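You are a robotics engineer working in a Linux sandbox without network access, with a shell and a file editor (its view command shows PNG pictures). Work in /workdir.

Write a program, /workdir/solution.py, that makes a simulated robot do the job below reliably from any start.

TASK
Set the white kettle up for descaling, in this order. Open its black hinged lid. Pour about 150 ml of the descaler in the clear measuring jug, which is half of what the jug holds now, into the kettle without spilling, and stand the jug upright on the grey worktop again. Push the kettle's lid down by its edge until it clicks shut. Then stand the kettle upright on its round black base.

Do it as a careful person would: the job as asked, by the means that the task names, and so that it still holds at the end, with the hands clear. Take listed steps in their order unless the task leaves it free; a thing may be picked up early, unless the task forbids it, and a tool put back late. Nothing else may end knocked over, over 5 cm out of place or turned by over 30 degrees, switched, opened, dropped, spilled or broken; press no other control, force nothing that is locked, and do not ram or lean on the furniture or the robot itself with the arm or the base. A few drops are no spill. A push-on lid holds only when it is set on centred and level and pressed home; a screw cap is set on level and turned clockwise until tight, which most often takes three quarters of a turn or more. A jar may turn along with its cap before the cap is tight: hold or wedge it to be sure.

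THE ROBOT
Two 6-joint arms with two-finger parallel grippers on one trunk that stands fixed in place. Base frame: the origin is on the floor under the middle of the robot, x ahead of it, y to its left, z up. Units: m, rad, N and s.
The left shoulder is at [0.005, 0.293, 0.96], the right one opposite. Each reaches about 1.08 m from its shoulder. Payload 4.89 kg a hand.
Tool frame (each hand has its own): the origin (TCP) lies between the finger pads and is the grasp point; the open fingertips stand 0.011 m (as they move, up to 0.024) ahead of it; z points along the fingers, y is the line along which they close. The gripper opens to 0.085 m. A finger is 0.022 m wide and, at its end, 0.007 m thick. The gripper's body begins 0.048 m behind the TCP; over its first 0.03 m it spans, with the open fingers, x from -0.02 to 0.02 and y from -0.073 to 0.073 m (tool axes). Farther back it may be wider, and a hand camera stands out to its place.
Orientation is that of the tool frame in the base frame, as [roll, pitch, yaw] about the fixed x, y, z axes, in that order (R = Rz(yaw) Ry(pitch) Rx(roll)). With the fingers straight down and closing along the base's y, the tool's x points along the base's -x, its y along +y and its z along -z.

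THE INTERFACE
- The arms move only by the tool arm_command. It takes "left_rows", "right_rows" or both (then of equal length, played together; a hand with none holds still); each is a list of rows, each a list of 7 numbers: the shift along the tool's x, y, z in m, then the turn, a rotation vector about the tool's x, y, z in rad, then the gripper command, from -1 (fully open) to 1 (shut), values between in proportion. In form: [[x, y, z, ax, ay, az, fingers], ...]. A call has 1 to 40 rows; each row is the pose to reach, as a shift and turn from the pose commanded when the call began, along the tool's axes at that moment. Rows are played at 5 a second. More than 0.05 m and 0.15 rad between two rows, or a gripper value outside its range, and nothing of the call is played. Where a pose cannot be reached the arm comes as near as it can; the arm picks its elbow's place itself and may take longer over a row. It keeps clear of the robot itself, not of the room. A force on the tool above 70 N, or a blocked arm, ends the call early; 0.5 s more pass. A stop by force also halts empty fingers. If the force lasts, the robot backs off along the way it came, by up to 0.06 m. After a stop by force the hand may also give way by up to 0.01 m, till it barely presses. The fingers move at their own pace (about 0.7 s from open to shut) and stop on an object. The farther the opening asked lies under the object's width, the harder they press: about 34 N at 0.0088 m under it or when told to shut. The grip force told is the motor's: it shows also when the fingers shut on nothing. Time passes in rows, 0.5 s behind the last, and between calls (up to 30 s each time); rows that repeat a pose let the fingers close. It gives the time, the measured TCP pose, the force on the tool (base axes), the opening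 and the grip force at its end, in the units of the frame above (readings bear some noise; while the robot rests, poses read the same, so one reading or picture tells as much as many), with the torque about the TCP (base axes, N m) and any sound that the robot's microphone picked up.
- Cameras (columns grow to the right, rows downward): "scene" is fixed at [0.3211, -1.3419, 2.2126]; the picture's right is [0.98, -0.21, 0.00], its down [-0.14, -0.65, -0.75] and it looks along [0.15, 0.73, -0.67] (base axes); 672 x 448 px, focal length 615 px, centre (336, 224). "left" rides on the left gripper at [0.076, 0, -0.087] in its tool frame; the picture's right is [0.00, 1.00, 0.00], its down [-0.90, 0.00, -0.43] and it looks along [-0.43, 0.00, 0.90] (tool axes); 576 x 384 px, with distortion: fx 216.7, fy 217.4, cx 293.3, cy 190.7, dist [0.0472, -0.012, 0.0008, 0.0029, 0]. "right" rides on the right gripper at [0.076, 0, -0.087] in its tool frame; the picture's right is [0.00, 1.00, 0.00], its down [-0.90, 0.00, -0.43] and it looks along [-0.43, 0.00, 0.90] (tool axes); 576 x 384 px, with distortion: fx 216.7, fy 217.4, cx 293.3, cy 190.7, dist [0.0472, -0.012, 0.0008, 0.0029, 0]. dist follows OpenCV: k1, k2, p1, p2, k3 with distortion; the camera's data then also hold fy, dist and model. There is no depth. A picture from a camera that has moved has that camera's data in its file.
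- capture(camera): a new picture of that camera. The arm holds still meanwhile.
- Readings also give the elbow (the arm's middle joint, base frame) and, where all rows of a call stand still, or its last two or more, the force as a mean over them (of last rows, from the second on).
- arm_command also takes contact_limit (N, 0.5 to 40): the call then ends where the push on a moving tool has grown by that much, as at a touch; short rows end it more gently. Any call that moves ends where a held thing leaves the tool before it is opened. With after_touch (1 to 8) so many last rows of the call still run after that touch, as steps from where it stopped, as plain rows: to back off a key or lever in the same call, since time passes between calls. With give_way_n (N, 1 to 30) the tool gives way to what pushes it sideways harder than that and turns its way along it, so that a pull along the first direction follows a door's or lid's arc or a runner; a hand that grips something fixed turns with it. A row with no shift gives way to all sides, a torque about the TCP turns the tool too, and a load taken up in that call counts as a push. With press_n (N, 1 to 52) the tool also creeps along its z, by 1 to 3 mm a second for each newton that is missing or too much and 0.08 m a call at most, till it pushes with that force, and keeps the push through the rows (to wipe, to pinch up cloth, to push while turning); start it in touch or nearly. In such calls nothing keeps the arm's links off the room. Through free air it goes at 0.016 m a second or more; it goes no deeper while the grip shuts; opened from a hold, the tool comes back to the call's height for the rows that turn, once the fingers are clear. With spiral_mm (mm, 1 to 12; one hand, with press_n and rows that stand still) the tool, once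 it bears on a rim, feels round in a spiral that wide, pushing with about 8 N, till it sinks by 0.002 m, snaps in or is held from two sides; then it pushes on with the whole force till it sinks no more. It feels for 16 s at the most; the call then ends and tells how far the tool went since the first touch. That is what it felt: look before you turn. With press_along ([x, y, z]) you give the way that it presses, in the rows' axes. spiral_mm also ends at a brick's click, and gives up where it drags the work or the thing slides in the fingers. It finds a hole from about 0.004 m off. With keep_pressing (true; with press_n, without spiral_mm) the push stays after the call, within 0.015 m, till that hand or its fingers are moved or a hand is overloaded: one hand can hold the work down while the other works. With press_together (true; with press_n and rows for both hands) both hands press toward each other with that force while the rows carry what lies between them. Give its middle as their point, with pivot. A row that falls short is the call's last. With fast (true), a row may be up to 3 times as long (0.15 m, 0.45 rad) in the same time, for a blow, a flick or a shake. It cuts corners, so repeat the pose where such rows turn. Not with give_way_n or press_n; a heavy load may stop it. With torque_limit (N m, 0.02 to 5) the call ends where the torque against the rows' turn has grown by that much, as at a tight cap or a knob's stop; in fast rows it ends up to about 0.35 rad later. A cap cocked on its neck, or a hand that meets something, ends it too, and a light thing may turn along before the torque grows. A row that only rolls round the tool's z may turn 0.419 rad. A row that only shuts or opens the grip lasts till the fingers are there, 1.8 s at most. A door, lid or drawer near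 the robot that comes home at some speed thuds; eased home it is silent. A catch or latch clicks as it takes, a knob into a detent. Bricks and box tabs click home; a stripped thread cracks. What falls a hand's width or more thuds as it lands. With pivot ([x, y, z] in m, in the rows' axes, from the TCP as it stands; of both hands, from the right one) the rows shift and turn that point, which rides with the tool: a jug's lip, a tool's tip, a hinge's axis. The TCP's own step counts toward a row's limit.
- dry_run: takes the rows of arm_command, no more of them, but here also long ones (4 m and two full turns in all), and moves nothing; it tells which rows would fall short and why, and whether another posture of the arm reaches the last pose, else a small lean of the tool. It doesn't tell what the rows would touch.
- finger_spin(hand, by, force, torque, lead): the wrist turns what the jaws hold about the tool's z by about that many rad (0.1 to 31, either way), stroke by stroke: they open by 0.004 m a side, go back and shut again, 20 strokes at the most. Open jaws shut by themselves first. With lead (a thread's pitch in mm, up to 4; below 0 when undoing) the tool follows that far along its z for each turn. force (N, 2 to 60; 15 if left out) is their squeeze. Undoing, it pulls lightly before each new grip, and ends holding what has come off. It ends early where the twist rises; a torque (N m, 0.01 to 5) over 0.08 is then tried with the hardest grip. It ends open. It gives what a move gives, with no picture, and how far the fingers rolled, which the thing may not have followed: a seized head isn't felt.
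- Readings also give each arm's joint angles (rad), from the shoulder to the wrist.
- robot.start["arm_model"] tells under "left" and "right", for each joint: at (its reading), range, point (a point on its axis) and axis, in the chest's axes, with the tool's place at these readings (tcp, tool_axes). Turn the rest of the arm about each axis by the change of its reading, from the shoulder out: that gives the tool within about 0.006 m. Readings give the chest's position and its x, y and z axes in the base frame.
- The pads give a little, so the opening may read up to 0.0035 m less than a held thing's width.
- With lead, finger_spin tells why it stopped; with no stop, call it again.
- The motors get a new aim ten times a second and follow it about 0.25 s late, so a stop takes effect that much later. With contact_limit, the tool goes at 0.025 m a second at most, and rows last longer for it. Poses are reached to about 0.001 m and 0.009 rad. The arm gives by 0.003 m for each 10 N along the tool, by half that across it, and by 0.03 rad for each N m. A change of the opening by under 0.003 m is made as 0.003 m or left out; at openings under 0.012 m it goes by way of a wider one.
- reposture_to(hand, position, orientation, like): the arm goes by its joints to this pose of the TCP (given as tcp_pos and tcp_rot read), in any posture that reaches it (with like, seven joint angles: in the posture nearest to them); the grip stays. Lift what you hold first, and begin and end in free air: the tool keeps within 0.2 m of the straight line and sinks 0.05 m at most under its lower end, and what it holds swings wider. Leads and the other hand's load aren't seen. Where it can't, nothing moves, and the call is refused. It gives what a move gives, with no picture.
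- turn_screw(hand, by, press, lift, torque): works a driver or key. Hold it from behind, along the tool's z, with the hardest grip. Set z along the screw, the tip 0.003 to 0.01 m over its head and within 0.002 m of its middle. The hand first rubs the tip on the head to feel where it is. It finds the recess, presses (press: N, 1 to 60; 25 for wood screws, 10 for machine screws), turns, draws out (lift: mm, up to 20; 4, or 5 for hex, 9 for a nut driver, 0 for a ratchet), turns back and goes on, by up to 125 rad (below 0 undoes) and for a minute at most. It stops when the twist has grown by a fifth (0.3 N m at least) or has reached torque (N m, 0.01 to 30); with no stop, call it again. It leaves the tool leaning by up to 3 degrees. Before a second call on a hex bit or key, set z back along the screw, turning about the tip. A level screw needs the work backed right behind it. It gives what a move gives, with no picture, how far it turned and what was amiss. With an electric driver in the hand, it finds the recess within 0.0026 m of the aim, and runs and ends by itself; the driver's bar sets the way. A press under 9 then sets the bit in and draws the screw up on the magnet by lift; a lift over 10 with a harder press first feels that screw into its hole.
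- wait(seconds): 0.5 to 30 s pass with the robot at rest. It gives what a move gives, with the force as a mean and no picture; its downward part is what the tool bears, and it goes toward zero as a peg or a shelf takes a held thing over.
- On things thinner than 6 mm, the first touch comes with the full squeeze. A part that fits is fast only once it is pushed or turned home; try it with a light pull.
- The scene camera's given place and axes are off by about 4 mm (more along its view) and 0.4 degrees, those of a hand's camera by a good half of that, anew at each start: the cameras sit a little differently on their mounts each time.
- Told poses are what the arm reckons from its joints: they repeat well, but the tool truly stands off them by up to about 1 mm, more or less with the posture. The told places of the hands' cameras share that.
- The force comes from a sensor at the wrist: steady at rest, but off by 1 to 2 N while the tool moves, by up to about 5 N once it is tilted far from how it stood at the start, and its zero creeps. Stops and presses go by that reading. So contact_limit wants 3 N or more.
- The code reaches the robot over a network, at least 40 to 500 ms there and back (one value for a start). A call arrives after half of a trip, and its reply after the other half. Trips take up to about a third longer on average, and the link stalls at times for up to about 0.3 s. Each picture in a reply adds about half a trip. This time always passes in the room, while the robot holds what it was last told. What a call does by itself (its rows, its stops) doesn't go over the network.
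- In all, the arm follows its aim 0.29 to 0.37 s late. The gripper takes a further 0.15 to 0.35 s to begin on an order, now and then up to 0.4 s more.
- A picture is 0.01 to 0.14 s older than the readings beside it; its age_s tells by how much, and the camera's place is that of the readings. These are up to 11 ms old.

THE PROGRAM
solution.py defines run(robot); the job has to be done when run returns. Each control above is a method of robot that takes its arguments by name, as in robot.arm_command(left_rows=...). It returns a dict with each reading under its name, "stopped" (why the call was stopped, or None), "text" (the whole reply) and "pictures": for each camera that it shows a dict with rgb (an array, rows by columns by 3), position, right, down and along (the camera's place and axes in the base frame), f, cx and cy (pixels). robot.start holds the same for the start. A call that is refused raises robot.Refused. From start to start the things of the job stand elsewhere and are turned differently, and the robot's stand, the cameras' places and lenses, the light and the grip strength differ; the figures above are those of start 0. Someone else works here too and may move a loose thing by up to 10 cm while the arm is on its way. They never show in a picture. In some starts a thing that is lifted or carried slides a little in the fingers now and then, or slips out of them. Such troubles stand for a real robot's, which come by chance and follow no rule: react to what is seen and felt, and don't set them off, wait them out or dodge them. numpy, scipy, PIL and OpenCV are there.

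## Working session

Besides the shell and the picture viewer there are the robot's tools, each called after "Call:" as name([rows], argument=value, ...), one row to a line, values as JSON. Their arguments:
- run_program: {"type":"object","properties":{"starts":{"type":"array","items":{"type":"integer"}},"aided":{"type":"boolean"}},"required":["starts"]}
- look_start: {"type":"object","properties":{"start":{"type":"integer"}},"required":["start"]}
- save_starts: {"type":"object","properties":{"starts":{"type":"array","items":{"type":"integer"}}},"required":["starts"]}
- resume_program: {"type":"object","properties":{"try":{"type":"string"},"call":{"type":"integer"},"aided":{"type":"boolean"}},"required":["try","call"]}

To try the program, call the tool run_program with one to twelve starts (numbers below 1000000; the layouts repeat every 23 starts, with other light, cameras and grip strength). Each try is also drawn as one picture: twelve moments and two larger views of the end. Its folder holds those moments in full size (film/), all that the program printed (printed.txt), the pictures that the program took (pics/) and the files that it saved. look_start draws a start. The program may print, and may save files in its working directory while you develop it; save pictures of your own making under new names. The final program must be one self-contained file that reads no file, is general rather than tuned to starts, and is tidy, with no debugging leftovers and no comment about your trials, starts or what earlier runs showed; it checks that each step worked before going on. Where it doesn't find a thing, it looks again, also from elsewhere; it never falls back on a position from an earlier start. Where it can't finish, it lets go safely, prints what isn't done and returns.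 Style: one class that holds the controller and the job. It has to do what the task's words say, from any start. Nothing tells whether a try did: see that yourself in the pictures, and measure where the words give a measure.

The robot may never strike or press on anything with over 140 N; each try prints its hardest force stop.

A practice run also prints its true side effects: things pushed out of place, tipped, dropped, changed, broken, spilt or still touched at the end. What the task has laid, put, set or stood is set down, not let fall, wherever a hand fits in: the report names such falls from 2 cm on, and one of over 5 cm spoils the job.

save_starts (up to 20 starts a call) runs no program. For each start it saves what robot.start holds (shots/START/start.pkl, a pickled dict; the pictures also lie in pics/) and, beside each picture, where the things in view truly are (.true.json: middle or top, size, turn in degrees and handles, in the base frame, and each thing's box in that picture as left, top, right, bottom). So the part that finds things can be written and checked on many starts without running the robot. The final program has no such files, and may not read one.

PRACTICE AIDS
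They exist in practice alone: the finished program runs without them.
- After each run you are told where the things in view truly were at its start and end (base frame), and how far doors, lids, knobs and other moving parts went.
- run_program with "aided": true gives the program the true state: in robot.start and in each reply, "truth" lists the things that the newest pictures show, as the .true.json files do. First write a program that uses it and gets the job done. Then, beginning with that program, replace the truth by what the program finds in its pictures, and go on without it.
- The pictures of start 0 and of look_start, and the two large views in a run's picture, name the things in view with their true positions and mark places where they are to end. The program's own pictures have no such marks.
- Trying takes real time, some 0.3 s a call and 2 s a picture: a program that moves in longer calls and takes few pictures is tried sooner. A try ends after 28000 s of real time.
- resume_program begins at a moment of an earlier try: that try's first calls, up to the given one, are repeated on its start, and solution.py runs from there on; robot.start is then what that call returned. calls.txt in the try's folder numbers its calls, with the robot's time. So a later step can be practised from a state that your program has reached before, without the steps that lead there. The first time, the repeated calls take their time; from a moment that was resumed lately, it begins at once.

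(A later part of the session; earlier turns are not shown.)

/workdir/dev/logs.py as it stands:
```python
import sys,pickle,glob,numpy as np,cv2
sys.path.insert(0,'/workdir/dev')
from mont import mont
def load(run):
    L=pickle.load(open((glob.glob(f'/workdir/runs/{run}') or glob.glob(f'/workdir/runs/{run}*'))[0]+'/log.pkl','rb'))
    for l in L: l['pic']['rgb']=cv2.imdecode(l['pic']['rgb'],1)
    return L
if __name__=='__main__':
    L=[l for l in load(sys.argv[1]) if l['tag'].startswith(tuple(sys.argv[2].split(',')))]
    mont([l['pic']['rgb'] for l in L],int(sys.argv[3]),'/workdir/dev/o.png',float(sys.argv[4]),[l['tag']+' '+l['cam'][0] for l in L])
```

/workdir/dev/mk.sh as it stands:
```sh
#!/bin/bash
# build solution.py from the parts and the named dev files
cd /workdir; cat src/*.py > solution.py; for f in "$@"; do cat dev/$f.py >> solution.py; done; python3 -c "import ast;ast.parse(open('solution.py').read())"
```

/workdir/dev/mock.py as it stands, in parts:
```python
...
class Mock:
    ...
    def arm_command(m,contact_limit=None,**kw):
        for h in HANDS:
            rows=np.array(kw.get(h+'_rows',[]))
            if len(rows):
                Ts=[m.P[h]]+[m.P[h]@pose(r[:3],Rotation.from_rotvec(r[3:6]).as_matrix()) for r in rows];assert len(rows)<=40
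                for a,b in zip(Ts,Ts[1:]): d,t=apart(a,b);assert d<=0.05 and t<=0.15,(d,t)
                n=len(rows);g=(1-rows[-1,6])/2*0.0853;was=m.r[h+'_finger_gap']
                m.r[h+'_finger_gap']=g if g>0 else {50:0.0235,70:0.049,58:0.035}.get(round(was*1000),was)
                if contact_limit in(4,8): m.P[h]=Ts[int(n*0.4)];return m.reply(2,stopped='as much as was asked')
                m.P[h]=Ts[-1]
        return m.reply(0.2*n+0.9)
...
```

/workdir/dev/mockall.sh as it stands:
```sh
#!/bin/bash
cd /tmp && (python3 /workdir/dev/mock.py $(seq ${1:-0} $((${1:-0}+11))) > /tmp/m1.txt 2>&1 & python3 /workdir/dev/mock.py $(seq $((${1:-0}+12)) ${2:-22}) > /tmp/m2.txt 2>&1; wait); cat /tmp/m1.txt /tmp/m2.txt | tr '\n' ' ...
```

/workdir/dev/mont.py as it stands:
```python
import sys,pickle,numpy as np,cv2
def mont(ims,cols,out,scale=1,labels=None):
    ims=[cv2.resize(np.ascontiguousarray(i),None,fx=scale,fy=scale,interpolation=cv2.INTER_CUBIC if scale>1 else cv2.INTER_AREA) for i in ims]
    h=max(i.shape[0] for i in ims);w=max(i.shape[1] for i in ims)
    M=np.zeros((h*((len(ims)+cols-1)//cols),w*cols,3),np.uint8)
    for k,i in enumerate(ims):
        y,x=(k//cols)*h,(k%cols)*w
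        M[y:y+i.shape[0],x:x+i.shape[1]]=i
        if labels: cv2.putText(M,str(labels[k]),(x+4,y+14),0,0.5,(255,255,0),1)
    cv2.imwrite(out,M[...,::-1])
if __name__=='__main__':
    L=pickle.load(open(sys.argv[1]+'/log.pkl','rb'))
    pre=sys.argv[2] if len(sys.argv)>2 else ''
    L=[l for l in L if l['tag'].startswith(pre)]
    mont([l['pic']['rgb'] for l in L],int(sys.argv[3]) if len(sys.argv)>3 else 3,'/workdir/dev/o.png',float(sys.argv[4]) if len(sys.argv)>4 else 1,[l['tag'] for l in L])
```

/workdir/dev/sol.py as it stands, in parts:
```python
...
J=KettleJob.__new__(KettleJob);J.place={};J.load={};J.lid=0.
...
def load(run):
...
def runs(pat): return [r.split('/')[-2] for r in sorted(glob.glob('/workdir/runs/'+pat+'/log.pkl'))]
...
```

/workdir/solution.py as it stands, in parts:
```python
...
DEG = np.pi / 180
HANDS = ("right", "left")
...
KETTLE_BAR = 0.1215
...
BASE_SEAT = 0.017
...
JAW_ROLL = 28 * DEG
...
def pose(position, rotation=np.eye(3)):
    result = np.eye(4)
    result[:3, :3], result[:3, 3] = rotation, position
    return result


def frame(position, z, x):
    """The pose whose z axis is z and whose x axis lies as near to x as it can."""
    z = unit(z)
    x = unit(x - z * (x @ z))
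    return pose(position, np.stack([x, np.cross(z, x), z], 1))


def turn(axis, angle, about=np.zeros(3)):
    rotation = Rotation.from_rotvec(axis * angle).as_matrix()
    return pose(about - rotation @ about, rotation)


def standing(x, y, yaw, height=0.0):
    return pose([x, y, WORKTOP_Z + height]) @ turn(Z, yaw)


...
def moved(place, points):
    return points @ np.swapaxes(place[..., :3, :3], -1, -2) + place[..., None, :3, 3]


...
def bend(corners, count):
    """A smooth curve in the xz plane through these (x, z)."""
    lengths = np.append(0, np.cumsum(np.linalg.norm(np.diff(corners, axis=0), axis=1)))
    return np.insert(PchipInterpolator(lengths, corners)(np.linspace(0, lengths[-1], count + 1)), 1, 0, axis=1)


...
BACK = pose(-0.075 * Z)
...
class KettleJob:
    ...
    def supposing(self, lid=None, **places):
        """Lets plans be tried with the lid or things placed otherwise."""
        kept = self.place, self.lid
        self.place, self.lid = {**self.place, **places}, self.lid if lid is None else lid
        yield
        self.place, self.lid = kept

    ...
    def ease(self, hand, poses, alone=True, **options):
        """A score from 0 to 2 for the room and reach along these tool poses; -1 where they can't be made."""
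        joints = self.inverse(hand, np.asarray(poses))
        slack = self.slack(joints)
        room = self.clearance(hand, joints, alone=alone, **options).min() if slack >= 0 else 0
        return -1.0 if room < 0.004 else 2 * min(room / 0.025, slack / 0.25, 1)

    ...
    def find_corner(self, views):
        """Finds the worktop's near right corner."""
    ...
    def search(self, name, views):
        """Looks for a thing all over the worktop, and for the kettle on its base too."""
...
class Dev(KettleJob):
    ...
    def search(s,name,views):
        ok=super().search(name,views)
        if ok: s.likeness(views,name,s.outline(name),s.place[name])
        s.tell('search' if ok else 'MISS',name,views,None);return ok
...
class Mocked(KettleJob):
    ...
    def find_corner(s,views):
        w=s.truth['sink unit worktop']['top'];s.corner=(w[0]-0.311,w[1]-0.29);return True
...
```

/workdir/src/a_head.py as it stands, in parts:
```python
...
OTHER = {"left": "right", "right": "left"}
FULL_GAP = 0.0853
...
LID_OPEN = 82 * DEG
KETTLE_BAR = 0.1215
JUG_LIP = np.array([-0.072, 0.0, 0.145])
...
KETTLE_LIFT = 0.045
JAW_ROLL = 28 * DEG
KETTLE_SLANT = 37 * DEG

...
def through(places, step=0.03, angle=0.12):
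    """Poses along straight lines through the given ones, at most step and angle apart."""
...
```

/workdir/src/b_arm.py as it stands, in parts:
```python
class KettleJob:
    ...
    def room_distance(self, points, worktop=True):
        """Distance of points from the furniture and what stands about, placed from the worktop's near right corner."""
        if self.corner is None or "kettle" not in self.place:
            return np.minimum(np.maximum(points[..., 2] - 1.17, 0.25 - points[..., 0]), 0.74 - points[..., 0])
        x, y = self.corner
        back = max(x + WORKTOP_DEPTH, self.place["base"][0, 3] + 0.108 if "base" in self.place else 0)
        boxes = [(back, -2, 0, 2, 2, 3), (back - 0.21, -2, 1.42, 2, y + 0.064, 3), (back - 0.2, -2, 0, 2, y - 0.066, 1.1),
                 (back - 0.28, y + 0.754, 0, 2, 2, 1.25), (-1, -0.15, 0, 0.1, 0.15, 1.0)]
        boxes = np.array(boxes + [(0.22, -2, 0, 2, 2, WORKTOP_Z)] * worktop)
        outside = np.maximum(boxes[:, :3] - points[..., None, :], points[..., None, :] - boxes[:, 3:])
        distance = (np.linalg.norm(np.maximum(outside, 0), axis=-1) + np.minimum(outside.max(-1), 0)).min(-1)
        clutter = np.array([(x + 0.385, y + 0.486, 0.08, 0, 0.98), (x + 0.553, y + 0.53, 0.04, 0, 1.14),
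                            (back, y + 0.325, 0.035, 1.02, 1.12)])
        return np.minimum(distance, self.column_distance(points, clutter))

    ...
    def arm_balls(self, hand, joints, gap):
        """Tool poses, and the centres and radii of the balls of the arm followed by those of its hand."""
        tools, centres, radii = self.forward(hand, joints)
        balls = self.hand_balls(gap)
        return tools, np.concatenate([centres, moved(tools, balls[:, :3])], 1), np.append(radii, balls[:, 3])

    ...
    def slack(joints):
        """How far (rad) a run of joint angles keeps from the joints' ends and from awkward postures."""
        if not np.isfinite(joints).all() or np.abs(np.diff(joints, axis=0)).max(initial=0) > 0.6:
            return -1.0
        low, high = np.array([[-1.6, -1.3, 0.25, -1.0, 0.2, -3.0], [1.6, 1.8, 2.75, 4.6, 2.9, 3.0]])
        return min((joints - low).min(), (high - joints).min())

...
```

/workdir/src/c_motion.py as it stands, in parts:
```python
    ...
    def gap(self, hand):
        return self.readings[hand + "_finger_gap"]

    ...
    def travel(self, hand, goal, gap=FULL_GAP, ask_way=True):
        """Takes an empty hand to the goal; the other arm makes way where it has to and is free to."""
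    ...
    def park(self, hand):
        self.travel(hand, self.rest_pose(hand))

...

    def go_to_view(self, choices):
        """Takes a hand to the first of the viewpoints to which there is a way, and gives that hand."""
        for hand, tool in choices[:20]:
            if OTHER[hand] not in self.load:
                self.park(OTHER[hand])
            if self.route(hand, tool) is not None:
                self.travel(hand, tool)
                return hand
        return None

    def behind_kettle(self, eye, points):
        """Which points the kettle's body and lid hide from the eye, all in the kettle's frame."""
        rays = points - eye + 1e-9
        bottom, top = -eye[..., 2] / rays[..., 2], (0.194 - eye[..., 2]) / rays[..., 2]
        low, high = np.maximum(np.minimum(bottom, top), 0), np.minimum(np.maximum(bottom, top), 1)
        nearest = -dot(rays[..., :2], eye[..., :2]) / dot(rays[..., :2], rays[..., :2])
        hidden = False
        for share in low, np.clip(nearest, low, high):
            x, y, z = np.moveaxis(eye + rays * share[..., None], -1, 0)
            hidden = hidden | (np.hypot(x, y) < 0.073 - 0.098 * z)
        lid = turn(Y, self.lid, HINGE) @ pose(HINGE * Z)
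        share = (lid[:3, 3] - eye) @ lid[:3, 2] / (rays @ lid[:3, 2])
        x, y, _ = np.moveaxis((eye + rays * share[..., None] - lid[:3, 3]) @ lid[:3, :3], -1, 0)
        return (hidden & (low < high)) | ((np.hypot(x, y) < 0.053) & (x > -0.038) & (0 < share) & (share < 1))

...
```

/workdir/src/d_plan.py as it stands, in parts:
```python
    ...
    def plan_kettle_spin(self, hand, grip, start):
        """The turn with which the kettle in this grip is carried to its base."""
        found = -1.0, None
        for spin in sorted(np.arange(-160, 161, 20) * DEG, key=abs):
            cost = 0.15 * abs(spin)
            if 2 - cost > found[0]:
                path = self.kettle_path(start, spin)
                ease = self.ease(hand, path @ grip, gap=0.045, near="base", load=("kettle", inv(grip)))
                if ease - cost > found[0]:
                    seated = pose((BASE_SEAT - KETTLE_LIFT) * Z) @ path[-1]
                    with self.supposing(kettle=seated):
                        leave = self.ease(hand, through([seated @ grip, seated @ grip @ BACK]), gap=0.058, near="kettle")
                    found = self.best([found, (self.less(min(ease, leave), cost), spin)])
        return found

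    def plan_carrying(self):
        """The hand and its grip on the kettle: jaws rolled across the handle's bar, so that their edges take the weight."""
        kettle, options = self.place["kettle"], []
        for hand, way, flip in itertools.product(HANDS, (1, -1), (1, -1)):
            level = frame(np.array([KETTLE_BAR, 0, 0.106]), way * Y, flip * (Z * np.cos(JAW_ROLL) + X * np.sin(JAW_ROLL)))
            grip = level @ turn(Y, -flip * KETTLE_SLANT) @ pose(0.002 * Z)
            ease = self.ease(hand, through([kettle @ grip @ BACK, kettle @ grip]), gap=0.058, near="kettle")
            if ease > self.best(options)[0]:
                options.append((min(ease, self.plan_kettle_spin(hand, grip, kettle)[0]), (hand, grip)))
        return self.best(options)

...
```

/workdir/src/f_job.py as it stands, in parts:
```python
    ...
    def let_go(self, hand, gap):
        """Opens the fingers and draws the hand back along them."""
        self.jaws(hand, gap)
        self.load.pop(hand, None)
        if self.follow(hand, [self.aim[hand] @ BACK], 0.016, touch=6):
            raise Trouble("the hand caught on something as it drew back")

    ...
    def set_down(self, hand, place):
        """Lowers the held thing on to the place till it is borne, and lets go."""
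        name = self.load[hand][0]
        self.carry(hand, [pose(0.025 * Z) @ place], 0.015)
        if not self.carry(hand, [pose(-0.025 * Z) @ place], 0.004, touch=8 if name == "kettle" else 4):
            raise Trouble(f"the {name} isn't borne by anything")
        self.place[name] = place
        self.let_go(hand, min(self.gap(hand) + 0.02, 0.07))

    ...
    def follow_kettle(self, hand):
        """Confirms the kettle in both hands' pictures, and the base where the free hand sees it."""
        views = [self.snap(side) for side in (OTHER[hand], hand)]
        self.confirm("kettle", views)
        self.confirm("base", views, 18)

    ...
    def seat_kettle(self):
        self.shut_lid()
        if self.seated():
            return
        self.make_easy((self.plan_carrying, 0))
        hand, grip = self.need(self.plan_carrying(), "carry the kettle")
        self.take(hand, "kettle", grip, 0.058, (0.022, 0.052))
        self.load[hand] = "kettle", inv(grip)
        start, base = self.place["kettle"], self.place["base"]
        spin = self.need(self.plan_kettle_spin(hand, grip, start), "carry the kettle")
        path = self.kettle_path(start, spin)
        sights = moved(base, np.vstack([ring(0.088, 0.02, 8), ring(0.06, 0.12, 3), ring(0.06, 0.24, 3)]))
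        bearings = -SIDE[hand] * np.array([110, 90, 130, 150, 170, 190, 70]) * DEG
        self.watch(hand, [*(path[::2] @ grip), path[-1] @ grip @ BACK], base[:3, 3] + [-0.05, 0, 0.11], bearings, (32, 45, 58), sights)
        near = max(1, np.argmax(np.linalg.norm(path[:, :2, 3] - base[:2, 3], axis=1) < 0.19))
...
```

```bash
cd /workdir; cat > /tmp/g1.py <<'E'
import sys;sys.argv=['x'];exec(open('/workdir/dev/mock.py').read().split("if __name__")[0])
np.set_printoptions(precision=1,suppress=True,linewidth=150)
def fing(g):
    s=(85-g)/2;dz=np.sqrt(57.15**2-(37.1-s)**2)-43.4
    o=np.array([(72.9,-51.6),(74.2,-40),(72.7,-35.8),(68.8,-34.2),(62.7,-29.6),(58.3,-19.8),(58.2,1.8),(49.5,10),(43,10)])
    o=np.vstack([np.linspace(a,b,4) for a,b in zip(o,o[1:])])+[-s,dz]
    return np.array([(x,sg*y,z) for y,z in o for x in(-12,0,12) for sg in(1,-1)])/1000
H=bend([(0.066,0.178),(0.096,0.179),(0.1174,0.159),(0.12,0.121),(0.1227,0.071),(0.111,0.048),(0.082,0.04)],100)
def G(h,sig,rho,depth,out=0,phi=0):
    lv=frame(np.array([KETTLE_BAR,0,h]),Y,Z*np.cos(rho*DEG)+X*np.sin(rho*DEG));c=lv[:3,3]
    return pose(out*X)@turn(Z,phi*DEG,c)@turn(X,-sig*DEG,c)@lv@pose(depth*Z)
def cl(T,g):
    P=np.vstack([moved(T@pose(-b*Z),fing(g)) for b in np.linspace(0,0.05,6)])
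    return 1000*(np.hypot(P[:,0],P[:,1])-(0.078-0.098*P[:,2])).min(),1000*(cdist(P,H[(H[:,0]<0.108)]).min()-0.011)
if __name__=='__main__':
  for sig in(15,25,37):
    for rho in(10,20,28):
        need=22/np.cos(rho*DEG)+22*np.tan(rho*DEG)
        print('sig',sig,'rho',rho,'need %.0f'%need,end=' | ')
        for h in(0.1,0.112,0.124):
            for ex in(12,18): print('h%d+%d'%(h*1000,ex),np.array(cl(G(h,sig,rho,0.002),need+ex)),end=' ')
        print()
  print(cl(G(0.12,37,28,0.002),64),cl(G(0.12,25,28,0.002),64))
E
python3 /tmp/g1.py; grep -n "plan_carrying" -A12 runs/020_start1/solution.py 2>/dev/null | head -30; ls runs/020_start1
```

```text
sig 15 rho 10 need 26 | h100+12 [ 6.2 33.6] h100+18 [ 3.6 34.7] h112+12 [ 7.3 33.1] h112+18 [ 4.8 32.5] h124+12 [ 8.5 21.8] h124+18 [ 6.  21.8] 
sig 15 rho 20 need 31 | h100+12 [ 4.4 34.8] h100+18 [ 2.1 34.7] h112+12 [ 5.6 24.7] h112+18 [ 3.2 23.8] h124+12 [ 6.8 14.2] h124+18 [ 4.4 13.5] 
sig 15 rho 28 need 37 | h100+12 [ 4.  28.8] h100+18 [ 1.9 27.5] h112+12 [ 5.2 17.9] h112+18 [ 3.1 16.7] h124+12 [6.4 8. ] h124+18 [4.2 7.4] 
sig 25 rho 10 need 26 | h100+12 [ 6.3 30.4] h100+18 [ 3.7 31.5] h112+12 [ 7.4 28.7] h112+18 [ 4.9 27.9] h124+12 [ 8.6 17.9] h124+18 [ 6.1 17.3] 
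sig 25 rho 20 need 31 | h100+12 [ 4.  30.8] h100+18 [ 1.6 29.7] h112+12 [ 5.2 19.9] h112+18 [ 2.8 18.6] h124+12 [6.3 9.3] h124+18 [3.9 8.3] 
sig 25 rho 28 need 37 | h100+12 [ 3.2 23.7] h100+18 [ 1.  22.2] h112+12 [ 4.4 12.6] h112+18 [ 2.1 11.1] h124+12 [5.6 2.3] h124+18 [3.3 1. ] 
sig 37 rho 10 need 26 | h100+12 [ 6.  25.7] h100+18 [ 3.4 27. ] h112+12 [ 7.2 21.6] h112+18 [ 4.6 20.9] h124+12 [ 8.4 12.1] h124+18 [ 5.8 11.4] 
sig 37 rho 20 need 31 | h100+12 [ 3.3 22.2] h100+18 [ 0.7 21.1] h112+12 [ 4.4 12.8] h112+18 [ 1.9 11.6] h124+12 [5.6 3.4] h124+18 [3.1 2.2] 
sig 37 rho 28 need 37 | h100+12 [ 2.2 15. ] h100+18 [-0.2 13.5] h112+12 [3.4 5.6] h112+18 [1. 4.] h124+12 [ 4.6 -3.8] h124+18 [ 2.2 -5.4] 
(np.float64(-1.8896302976949761), np.float64(-4.638024202186878)) (np.float64(-0.44932640110861843), np.float64(2.339363318598447))
692:    def plan_carrying(self):
693-        """The hand and its grip on the kettle: jaws rolled across the handle's bar, so that their edges take the weight."""
694-        kettle, options = self.place["kettle"], []
695-        for slant, hand, way, flip in itertools.product(SLANTS, HANDS, (1, -1), (1, -1)):
696-            along, up = way * Y * np.cos(slant) - Z * np.sin(slant), Z * np.cos(slant) + way * Y * np.sin(slant)
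697-            grip = frame(np.array([KETTLE_BAR, 0, 0.12]) + 0.003 * along, along, flip * (up * np.cos(JAW_ROLL) + X * np.sin(JAW_ROLL)))
698-            ease = self.ease(hand, through([kettle @ grip @ BACK, kettle @ grip]), gap=0.064, near="kettle")
699-            if ease > self.best(options)[0]:
700-                options.append((min(ease, self.plan_kettle_spin(hand, grip, kettle)[0]), (hand, grip)))
701-        return self.best(options)
702-
703-    def plan_sliding(self, path):
704-        """The hand and its grip on the handle's top with which the kettle is slid along these poses."""
--
1134:        self.make_easy((self.plan_opening, 0), (self.plan_shutting, LID_OPEN), (self.plan_carrying, 0), (self.plan_pouring, LID_OPEN))
1135-        hand, grip = self.need(self.plan_opening(), "open the lid")
1136-        self.take(hand, "kettle", grip, 0.05, (0.014, 0.032))
1137-        self.follow(hand, self.knob_poses(grip)[1], 0.02, 0.08)
1138-        self.lid = LID_OPEN
1139-        self.let_go(hand, 0.05)
1140-        self.inspect("kettle", hand)
1141-        if not self.lid:
1142-            raise Trouble("the lid didn't stay open")
1143-
1144-    def pour(self):
1145-        if not self.full or self.excess() > 10:
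1146-            self.open_lid()
--
1201:        self.make_easy((self.plan_carrying, 0))
1202:        hand, grip = self.need(self.plan_carrying(), "carry the kettle")
calls.txt
events.txt
film
film.png
log.pkl
pics
printed.txt
solution.py
```

```bash
cd /workdir; grep -n "^SLANTS" runs/020_start1/solution.py; cat > /tmp/g2.py <<'E'
exec(open('/tmp/g1.py').read().split("if __name__=='__main__':\n  for sig")[0])
import glob
# at the base: for which yaws is the seated grip feasible, by slant
for st in range(23):
    m=Mock(st);s=ns['Mocked'](m);s.find_corner(0)
    for n in('kettle','jug','base'): s.search(n,0)
    out=[]
    for sig in(8,15,20,25,37):
        best=[]
        for yaw in range(0,360,10):
            K=standing(*s.place['base'][:2,3],yaw*DEG,BASE_SEAT);e=-1
            for hand,way,flip in itertools.product(HANDS,(1,-1),(1,-1)):
                along,up=way*Y*np.cos(sig*DEG)-Z*np.sin(sig*DEG),Z*np.cos(sig*DEG)+way*Y*np.sin(sig*DEG)
                g=frame(np.array([KETTLE_BAR,0,0.11])+0.002*along,along,flip*(up*np.cos(JAW_ROLL)+X*np.sin(JAW_ROLL)))
                with s.supposing(kettle=K): e=max(e,s.ease(hand,[K@g,K@g@BACK],gap=0.055,near='kettle'))
            best.append(e)
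        out.append('%d:%d/%d'%(sig,np.sum(np.array(best)>0),np.sum(np.array(best)>1.5)))
    print(st,*out,end=' || ' if st%2==0 else '\n')
E
python3 /tmp/g2.py
```

```text
42:SLANTS = (30 * DEG,)
0 8:0/0 15:23/14 20:24/17 25:26/23 37:26/26 || 1 8:3/1 15:23/16 20:25/18 25:29/24 37:34/29
2 8:1/0 15:22/13 20:23/15 25:25/21 37:25/23 || 3 8:0/0 15:21/13 20:22/14 25:22/20 37:22/20
4 8:0/0 15:16/12 20:19/14 25:21/19 37:24/22 || 5 8:0/0 15:16/12 20:20/14 25:22/18 37:26/23
6 8:1/0 15:20/11 20:21/14 25:21/20 37:21/20 || 7 8:0/0 15:22/15 20:24/16 25:24/23 37:24/23
8 8:1/0 15:16/13 20:21/14 25:21/18 37:27/20 || 9 8:0/0 15:19/13 20:21/14 25:22/19 37:24/23
10 8:1/0 15:22/15 20:23/17 25:25/23 37:28/26 || 11 8:0/0 15:17/10 20:19/11 25:19/18 37:19/18
12 8:0/0 15:21/14 20:23/16 25:24/22 37:25/24 || 13 8:0/0 15:21/14 20:24/16 25:25/23 37:24/23
14 8:1/0 15:21/14 20:24/16 25:27/21 37:27/26 || 15 8:2/0 15:17/12 20:19/14 25:25/16 37:31/26
16 8:0/0 15:14/10 20:17/11 25:19/15 37:26/22 || 17 8:1/0 15:16/10 20:16/12 25:22/16 37:28/24
18 8:0/0 15:19/14 20:24/16 25:25/23 37:30/26 || 19 8:1/0 15:18/10 20:20/12 25:21/18 37:23/21
20 8:0/0 15:19/14 20:22/15 25:23/21 37:26/25 || 21 8:0/0 15:22/13 20:23/15 25:23/21 37:23/21
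22 8:0/0 15:23/17 20:26/18 25:27/26 37:31/29 || 
```

```bash
cd /workdir; python3 - <<'E'
p='src/d_plan.py';s=open(p).read()
a=s.index("            level = frame(np.array([KETTLE_BAR");b=s.index("            if ease > self.best(options)[0]:\n                options.append((min(ease, self.plan_kettle_spin")
s=s[:a]+'''            level = frame(np.zeros(3), way * Y, flip * (Z * np.cos(JAW_ROLL) + X * np.sin(JAW_ROLL)))
            grip = pose(KETTLE_GRIP) @ turn(X, -way * KETTLE_SLANT) @ level @ pose(0.002 * Z)
            ease = self.ease(hand, through([kettle @ grip @ BACK, kettle @ grip]), gap=0.052, near="kettle")
'''+s[b:]
s=s.replace("gap=0.058","gap=0.052")
open(p,'w').write(s)
p='src/a_head.py';s=open(p).read()
s=s.replace("KETTLE_BAR = 0.1215","KETTLE_GRIP = np.array([0.1215, 0.0, 0.11])").replace("JAW_ROLL = 28","JAW_ROLL = 26").replace("KETTLE_SLANT = 37","KETTLE_SLANT = 20")
open(p,'w').write(s)
p='src/f_job.py';s=open(p).read()
s=s.replace("grip, 0.058, (0.022, 0.052)","grip, 0.052, (0.022, 0.046)").replace("self.let_go(hand, min(self.gap(hand) + 0.02, 0.07))","self.let_go(hand, min(self.gap(hand) + (0.014 if name == \"kettle\" else 0.02), 0.07))")
open(p,'w').write(s)
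E
sed -i 's/58:0.035/52:0.035/' dev/mock.py; cat dev/x2.py; grep -B3 -A6 "fell short\|RECOVER" runs/024_start3/events.txt | head -40 | cut -c1-140; sed -n 30,48p runs/024_start3/calls.txt | cut -c1-200; dev/mk.sh aid; dev/mockall.sh | grep -v "^[0-9]*: \(slide4 \)\?W P W Done"
```

```text
class X2(Dev):
    force_seat=False;off=np.zeros(3)
    def seated(s):
        if s.force_seat: s.force_seat=False;return False
        return True
    def set_down(s,hand,place):
        T=true_pose(s.truth,'kettle');B=true_pose(s.truth,'base');e=T[:3,3]-s.where('kettle')[:3,3]
        s.pre='est err %s tilt %.1f'%(np.round(e*1000).astype(int),tilt_of(T)/DEG)
        super().set_down(hand,pose(s.off-e*[1,1,0]+(B[:3,3]-s.place['base'][:3,3])*[1,1,0])@place)
def run(robot):
    s=X2(robot)
    for c,p in robot.start['pictures'].items(): s.tag='start';s.record(c,p)
    try:
        s.survey()
        for off in[(0,0),(7,0),(0,-7),(-12,0),(0,12),(12,-12)]:
            s.off=np.r_[off,0]/1000;s.force_seat=True
            try: s.seat_kettle()
            except Trouble as t: print('trouble',t);break
            T=true_pose(s.truth,'kettle');B=true_pose(s.truth,'base')
            print(off,s.pre,'-> true',np.round((T[:3,3]-B[:3,3])*1000,1),'tilt',s.truth['kettle']['tilt'],'%.1f'%(tilt_of(T)/DEG),'seen',np.round((s.place['kettle']-s.place['base'])[:3,3]*1000,1))
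    finally: s.save()
   78 fit inspect/look 10 jug q0.52/95 mv [-1 -2 0|0.0 0.0 -1.3] err [1 -1 0|0.0 0.0 -2.1]
   87 fit take/reach_for 11 jug q0.53/76 mv [-1 -1 0|0.0 0.0 1.7] err [-1 -1 0|0.0 0.0 -0.4]
   94 fit pour/check_hold 12 jug* q0.63/52 mv [-6 -1 2|0.5 2.8 3.2] err [-1 -1 0|0.5 0.3 1.5] gap51.2/25
  108 RECOVER
  111 fit recover/put_jug_back 13 jug* q0.61/53 mv [1 0 0|-0.1 -0.2 -0.3] err [0 -1 0|-0.1 0.1 0.7] gap51.2/24
  114 fit recover/put_jug_back 14 jug* q0.61/53 mv [-1 -1 0|-0.2 0.2 -0.3] err [0 -1 0|-0.2 -0.2 0.8] gap51.2/25
  118 touch carry set_down short 24.9 [-1.   0.4 -2.1]
  151 search survey/look 17 kettle q0.44/282 err [-2 2 0|0.0 0.0 -0.1]
  151 search survey/look 17 base q0.78/114 err [2 -2 0|-0.0 -0.0 -127.1]
  151 search survey/look 17 jug q0.47/251 err [0 2 0|0.0 0.0 -0.5]
--
  168 fit inspect/look 18 jug q0.49/96 mv [-2 -1 0|0.1 0.1 -1.0] err [-2 1 0|0.1 0.1 -1.6]
  174 fit take/reach_for 19 jug q0.55/77 mv [1 -2 0|0.0 0.0 1.4] err [-1 -1 0|0.0 0.0 -0.2]
  181 fit pour/check_hold 20 jug* q0.61/53 mv [-4 -1 2|0.4 2.4 2.8] err [0 -1 0|0.4 -0.1 0.9] gap51.5/25
  194 RECOVER
  197 fit recover/put_jug_back 21 jug* q0.63/54 mv [0 -1 0|-0.3 -0.0 -0.1] err [0 -1 0|-0.3 0.3 0.2] gap51.2/24
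  200 fit recover/put_jug_back 22 jug* q0.63/54 mv [0 -1 0|-0.3 -0.1 -0.1] err [0 -1 0|-0.3 0.3 0.1] gap51.2/25
  204 touch carry set_down short 24.1 [-0.2  0.6 -2.1]
  236 search survey/look 25 kettle q0.41/311 err [-2 2 0|0.0 0.0 0.1]
  236 search survey/look 25 base q0.82/72 err [1 -2 0|-0.0 -0.0 -97.2]
  236 search survey/look 25 jug q0.43/252 err [0 1 0|0.0 0.0 -0.6]
--
  253 fit inspect/look 26 jug q0.48/96 mv [-2 0 0|0.1 0.0 -1.1] err [-2 1 0|0.1 0.0 -1.7]
  259 fit take/reach_for 27 jug q0.55/76 mv [1 -2 0|0.1 0.0 1.4] err [0 -2 0|0.1 0.0 -0.4]
  266 fit pour/check_hold 28 jug* q0.60/53 mv [-4 -2 2|0.1 2.3 2.7] err [-1 -2 -1|0.1 -0.2 1.1] gap51.2/25
  279 RECOVER
  282 fit recover/put_jug_back 29 jug* q0.60/53 mv [0 2 0|0.1 0.2 0.1] err [-1 0 1|0.1 0.6 0.6] gap51.2/25
  285 fit recover/put_jug_back 30 jug* q0.61/53 mv [0 -1 0|-0.3 -0.0 0.4] err [0 -1 0|-0.3 -0.3 0.9] gap51.2/26
  289 touch carry set_down short 25.5 [-0.4  0.3 -2.2]
  320 search survey/look 33 kettle q0.41/310 err [-2 2 0|0.0 0.0 -0.2]
  320 search survey/look 33 base q0.80/72 err [1 -2 0|-0.0 -0.0 -141.6]
  320 search survey/look 33 jug q0.44/253 err [1 2 0|0.0 0.0 -0.5]
30 78.2 s arm_command
31 78.2 s capture
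32 86.7 s arm_command
33 86.8 s capture
34 88.1 s arm_command
35 92.0 s arm_command
36 93.9 s arm_command
37 94.0 s capture
38 104.1 s arm_command
39 108.0 s arm_command
40 110.6 s arm_command
41 110.7 s capture
42 113.5 s arm_command
43 113.6 s capture
44 115.2 s arm_command
45 117.5 s arm_command
46 119.0 s arm_command
47 122.6 s arm_command
48 123.7 s arm_command
10: slide4 route1.0 route1.0 W route1.0 P W Done.   sim 236 calls 86 cpu 15.0 
11: slide1 W P slide1 W Done.   sim 240 calls 92 cpu 12.3 
19: slide4 W routeX1.6 P W Done.   sim 222 calls 83 cpu 8.6 
20: W routeX1.7 P W Done.   sim 211 calls 76 cpu 6.1 
```

```bash
cd /workdir; cat dev/sol.py | head -40; cat > /tmp/f1.py <<'E'
import sys;sys.path.insert(0,'/workdir/dev')
from sol import *
np.set_printoptions(precision=3,suppress=True,linewidth=160)
L=pickle.load(open('/workdir/runs/024_start3/log.pkl','rb'))
for k in(12,13,14,15,16,20,21,28,29,36,37,38):
    r=L[k]['readings'];print(k,L[k]['tag'],np.delete(r['left_joint angles'],2),np.array(r['left_tcp_pos']),np.delete(r['right_joint angles'],2),np.array(r['right_tcp_pos']))
E
python3 /tmp/f1.py
```

```text
import sys,numpy as np
sys.path.insert(0,'/workdir/dev')
from logs import load
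from mont import mont
import glob
_src=''.join(open(f).read() for f in sorted(glob.glob('/workdir/src/*.py')))+open('/workdir/dev/aid.py').read()
exec(compile(_src,'sol','exec'),globals())
np.set_printoptions(precision=4,suppress=True,linewidth=170)
def toolof(l,h): return pose(l['readings'][h+'_tcp_pos'],Rotation.from_euler('xyz',l['readings'][h+'_tcp_rot']).as_matrix())
def vec(D): return np.r_[D[:3,3]*1000,Rotation.from_matrix(D[:3,:3]).as_rotvec()/DEG]
import model
J=KettleJob.__new__(KettleJob);J.place={};J.load={};J.lid=0.
import os
_load=load
def load(run):
    L=_load(run);f='/tmp/mount_%s.pkl'%run.split('start')[-1]
    if not os.path.exists(f):
        K=KettleJob.__new__(KettleJob);K.place={};K.load={};K.lid=0.;M={}
        for l in L[:3]:
            if l['cam'] in HANDS: K.readings=l['readings'];M[l['cam']]=K.find_mount(l['cam'],l['pic'])
        pickle.dump(M,open(f,'wb'))
    M=pickle.load(open(f,'rb'))
    for l in L: l['mount']=M.get(l['cam']);l['run']=run
    return L
def view_of(l):
    v=J.prepare(l['pic'],l['readings'][l['cam']+'_finger_gap']);J.readings=l['readings'];return J.screen({**v,'camera':v['camera']@l['mount']},OTHER[l['cam']])
def runs(pat): return [r.split('/')[-2] for r in sorted(glob.glob('/workdir/runs/'+pat+'/log.pkl'))]
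TN={'kettle':'kettle','jug':'measuring jug','base':'kettle base'}
def overlay(v,items,scale=2,crop=None):
    im=cv2.resize(v['rgb'],None,fx=scale,fy=scale,interpolation=cv2.INTER_CUBIC);pts=[]
    for n,ol,T in items:
        u,w,d,wt=J.trace(v,n,ol,T[None])
        for x,y,a,k in zip(u[0],w[0],d[0],wt[0]):
            if k>0.1:
                c=np.array([x+.5,y+.5])*scale-.5;n=np.array([np.cos(a*15*DEG),np.sin(a*15*DEG)]);pts.append(c)
                cv2.line(im,tuple((c*16).astype(int)),tuple(((c+4*n)*16).astype(int)),(255,0,255),1,cv2.LINE_AA,4);cv2.circle(im,tuple((c*16).astype(int)),20,(0,255,0),-1,cv2.LINE_AA,4)
    if crop and pts:
        c=(np.min(pts,0)+np.max(pts,0))/2;x=int(np.clip(c[0]-crop[0]/2,0,im.shape[1]-crop[0]));y=int(np.clip(c[1]-crop[1]/2,0,im.shape[0]-crop[1]));im=im[y:y+crop[1],x:x+crop[0]]
    return im
12 pour/check_hold/snap [-1.005 -0.382  1.393  1.012  1.574 -1.005] [0.319 0.58  1.321] [ 0.607  0.401  1.422  1.861  1.525 -2.525] [0.515 0.073 1.015]
13 recover/put_jug_back/snap [ 1.372 -0.065  2.122  3.026  2.805  2.777] [0.24  0.006 1.238] [ 0.621  0.405  1.335  1.742  1.562 -2.457] [0.512 0.072 1.042]
14 recover/put_jug_back/snap [ 1.372 -0.065  2.122  3.026  2.805  2.777] [0.24  0.006 1.238] [ 0.621  0.403  1.34   1.749  1.555 -2.459] [0.512 0.072 1.041]
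15 survey/look/snap [-0.401 -0.525  1.719  1.265  0.991  0.97 ] [0.409 0.279 1.277] [-1.002 -0.382  1.396  1.018  1.571 -1.007] [ 0.321 -0.579  1.32 ]
16 survey/look/snap [-1.007 -0.379  1.389  1.009  1.567 -1.009] [0.321 0.58  1.321] [-0.171  0.339  0.918  1.134  1.004 -0.45 ] [ 0.685 -0.261  1.267]
20 pour/check_hold/snap [-1.005 -0.38   1.393  1.016  1.573 -1.007] [0.321 0.581 1.32 ] [ 0.607  0.401  1.424  1.861  1.527 -2.513] [0.514 0.072 1.015]
21 recover/put_jug_back/snap [ 1.374 -0.054  2.161  3.082  2.789  2.782] [0.237 0.007 1.22 ] [ 0.62   0.403  1.34   1.751  1.555 -2.456] [0.513 0.072 1.042]
28 pour/check_hold/snap [-1.007 -0.382  1.396  1.012  1.569 -1.005] [0.32  0.58  1.319] [ 0.607  0.4    1.422  1.859  1.525 -2.494] [0.514 0.072 1.016]
29 recover/put_jug_back/snap [ 1.374 -0.052  2.15   3.061  2.793  2.791] [0.238 0.006 1.222] [ 0.62   0.4    1.346  1.758  1.557 -2.433] [0.513 0.072 1.042]
36 pour/check_hold/snap [-1.002 -0.38   1.393  1.012  1.573 -1.004] [0.321 0.58  1.32 ] [ 0.611  0.398  1.428  1.861  1.529 -2.456] [0.512 0.072 1.015]
37 pour/check_kettle/snap [1.199 0.269 2.018 3.348 2.571 2.601] [ 0.333 -0.087  1.136] [ 0.611  0.398  1.428  1.861  1.529 -2.454] [0.511 0.072 1.015]
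38 pour/check_hold/snap [1.199 0.269 2.018 3.348 2.571 2.601] [ 0.333 -0.087  1.136] [ 0.627  0.401  1.342  1.752  1.569 -2.414] [0.511 0.073 1.042]
```

```bash
cd /workdir; python3 - <<'E'
import pickle
s=pickle.load(open('shots/0/start.pkl','rb'))
for j in s['arm_model']['left'] if isinstance(s['arm_model']['left'],list) else s['arm_model']['left'].items(): print(j)
E
```

```text
('at', [0.40911, -0.11641, 0.0, 1.13935, 1.02364, 1.5708, 0.40823])
('range', [[-2.96706, 2.96706], [-1.65806, 1.95477], [0.0, 0.0], [0.03491, 2.86234], [-1.15192, 4.76475], [-2.96706, 2.96706], [-3.05433, 3.05433]])
('point', [[0.06, 0.42, 0.0], [0.0051, 0.2934, 0.0], [0.0051, 0.2934, 0.0], [0.012, 0.4332, 0.4221], [0.319, 0.3001, 0.6263], [0.2685, 0.1836, 0.6263], [0.3603, 0.1438, 0.5264]])
('axis', [[0.0, 0.0, -1.0], [0.3978, 0.9175, 0.0], [0.0, 0.0, 0.0], [0.3978, 0.9175, 0.0], [-0.3978, -0.9175, 0.0], [0.9175, -0.3978, 0.0007], [-0.0007, 0.0003, 1.0]])
('slides', [False, False, False, False, False, False, False])
('tcp', [0.3604, 0.1437, 0.3843])
('tool_axes', [[-1.0, 0.0009, -0.0007], [0.0009, 1.0, -0.0003], [0.0007, -0.0003, -1.0]])
```

```bash
cd /workdir; cat > /tmp/f2.py <<'E'
import sys;sys.path.insert(0,'/workdir/dev')
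from sol import *
def selfc(h,q):
    t,c,r=J.arm_balls(h,q[None],FULL_GAP);D=np.linalg.norm(c[0,20:,None]-c[0,None,:13],axis=-1)-r[20:,None]-r[:13];i=np.unravel_index(D.argmin(),D.shape)
    return round(D.min(),3),i,t[0,:3,3],c[0,20+i[0]]
for q in([1.372,-0.065,2.122,3.026,2.805,2.777],[1.374,-0.054,2.161,3.082,2.789,2.782],[1.199,0.269,2.018,3.348,2.571,2.601]):
    print(selfc('left',np.array(q)));t,c,r=J.arm_balls('left',np.array([q]),FULL_GAP);print(c[0,[5,12,13,14,15,16,17,18,19]].round(2).tolist())
R=[]
for r in runs('*'):
    try: L=pickle.load(open('/workdir/runs/%s/log.pkl'%r,'rb'))
    except Exception as e: continue
    for l in L:
        for h in HANDS:
            try: q=np.delete(l['readings'][h+'_joint angles'],2)
            except: continue
            R.append((selfc(h,q)[0],round(q[4],2),r))
print(sorted(set(R))[:12]);print(sorted(set(R),key=lambda r:-r[1])[:8]);print(sorted(set(R),key=lambda r:r[1])[:8])
E
python3 /tmp/f2.py 2>&1 | sed 's/np.float64//g; s/np.int64//g'
```

```text
((0.033), ((13), (12)), array([0.2397, 0.0059, 1.2381]), array([0.1105, 0.053 , 1.2363]))
[[-0.08, 0.42, 1.38], [0.11, 0.16, 1.23], [0.12, 0.11, 1.2], [0.06, 0.1, 1.2], [-0.01, 0.09, 1.18], [-0.0, 0.06, 1.23], [-0.02, 0.03, 1.29], [0.03, 0.02, 1.28], [0.08, 0.02, 1.27]]
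((0.033), ((13), (12)), array([0.2372, 0.0074, 1.22  ]), array([0.1086, 0.0563, 1.2187]))
[[-0.08, 0.42, 1.38], [0.11, 0.16, 1.21], [0.12, 0.11, 1.18], [0.06, 0.1, 1.18], [-0.01, 0.1, 1.17], [-0.01, 0.06, 1.22], [-0.02, 0.03, 1.27], [0.03, 0.03, 1.26], [0.07, 0.02, 1.25]]
((0.041), ((13), (12)), array([ 0.3325, -0.0872,  1.1359]), array([ 0.207 , -0.0319,  1.146 ]))
[[-0.03, 0.26, 1.37], [0.19, 0.08, 1.15], [0.21, 0.04, 1.11], [0.15, 0.02, 1.11], [0.08, -0.0, 1.09], [0.09, -0.03, 1.15], [0.08, -0.05, 1.2], [0.13, -0.06, 1.19], [0.17, -0.06, 1.18]]
[((0.019), (2.5), '023_start5'), ((0.03), (2.5), '023_start5'), ((0.033), (2.79), '024_start3'), ((0.033), (2.8), '024_start3'), ((0.034), (1.7), '024_start2'), ((0.034), (2.79), '024_start3'), ((0.036), (1.7), '024_start2'), ((0.037), (1.71), '024_start2'), ((0.037), (2.5), '023_start5'), ((0.038), (2.45), '019_start0'), ((0.04), (2.55), '023_start5'), ((0.04), (2.6), '024_start5')]
[((0.033), (2.8), '024_start3'), ((0.033), (2.79), '024_start3'), ((0.034), (2.79), '024_start3'), ((0.051), (2.65), '024_start5'), ((0.055), (2.64), '024_start5'), ((0.04), (2.6), '024_start5'), ((0.06), (2.59), '024_start5'), ((0.044), (2.59), '018_start2')]
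[((0.202), (0.36), '024_start3'), ((0.201), (0.38), '024_start3'), ((0.197), (0.39), '024_start3'), ((0.198), (0.45), '020_start2'), ((0.194), (0.47), '020_start2'), ((0.181), (0.48), '019_start1'), ((0.182), (0.48), '019_start1'), ((0.193), (0.49), '023_start1')]
```

```bash
cd /workdir; python3 - <<'E'
p='src/b_arm.py';s=open(p).read()
s=s.replace("[1.6, 1.8, 2.75, 4.6, 2.9, 3.0]","[1.6, 1.8, 2.7, 4.6, 2.72, 2.9]").replace("[-1.6, -1.3, 0.25, -1.0, 0.2, -3.0]","[-1.6, -1.3, 0.25, -1.0, 0.2, -2.9]")
s=s.replace("(-1, -0.15, 0, 0.1, 0.15, 1.0)]","(-1, -0.15, 0, 0.1, 0.15, 1.0), (-1, -0.05, 0, 0, 0.05, 1.4)]")
open(p,'w').write(s)
p='src/c_motion.py';s=open(p).read()
a=s.index("    def go_to_view(");b=s.index("    def behind_kettle")
s=s[:a]+'''    def go_to_view(self, choices):
        """Takes a hand to the first of the viewpoints that it gets to, and gives that hand."""
        for hand, tool in choices[:12]:
            if OTHER[hand] not in self.load:
                self.park(OTHER[hand])
            try:
                self.travel(hand, tool)
                return hand
            except Trouble:
                if self.readings["stopped"]:
                    raise
        return None

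'''+s[b:]
open(p,'w').write(s)
E
python3 -c "
import pickle;s=pickle.load(open('shots/0/start.pkl','rb'));print(s.keys(),s.get('stopped'))"; dev/mk.sh aid; dev/mockall.sh | grep -v "^[0-9]*: \(slide4 \)\?W P W Done"
```

```text
dict_keys(['stopped', 'text', 'time', 'left_tcp_pos', 'left_tcp_rot', 'left_contact_force', 'left_moment', 'left_finger_gap', 'left_gripper_force', 'left_joint angles', 'left_elbow', 'right_tcp_pos', 'right_tcp_rot', 'right_contact_force', 'right_moment', 'right_finger_gap', 'right_gripper_force', 'right_joint angles', 'right_elbow', 'chest position', 'chest axes', 'pictures', 'arm_model']) None
3: slide4 routeX1.1 W P W Done.   sim 211 calls 82 cpu 4.2 
7: slide4 slide1 W P slide1 W Done.   sim 257 calls 100 cpu 12.5 
10: slide4 routeX1.9 W P W Done.   sim 225 calls 84 cpu 13.9 
14: slide4 route1.1 W P W Done.   sim 219 calls 83 cpu 5.2 
19: slide4 routeX1.8 routeX1.8 W P W Done.   sim 201 calls 82 cpu 9.8 
```

```bash
cd /workdir; dev/mk.sh aid; cat > dev/kev.sh <<'E'
#!/bin/bash
# kettle-carry events and anything amiss
for r in "$@"; do echo "== $r"; grep "kettle\*\|follow_kettle.* kettle \|set_down\|RECOVER\|NOFIT\|MISS\|GAUGE" /workdir/runs/$r/events.txt | sed 's/fit seat_kettle.follow_kettle//' | cut -c1-130; done
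E
chmod +x dev/kev.sh
```

```text
(no output)
```

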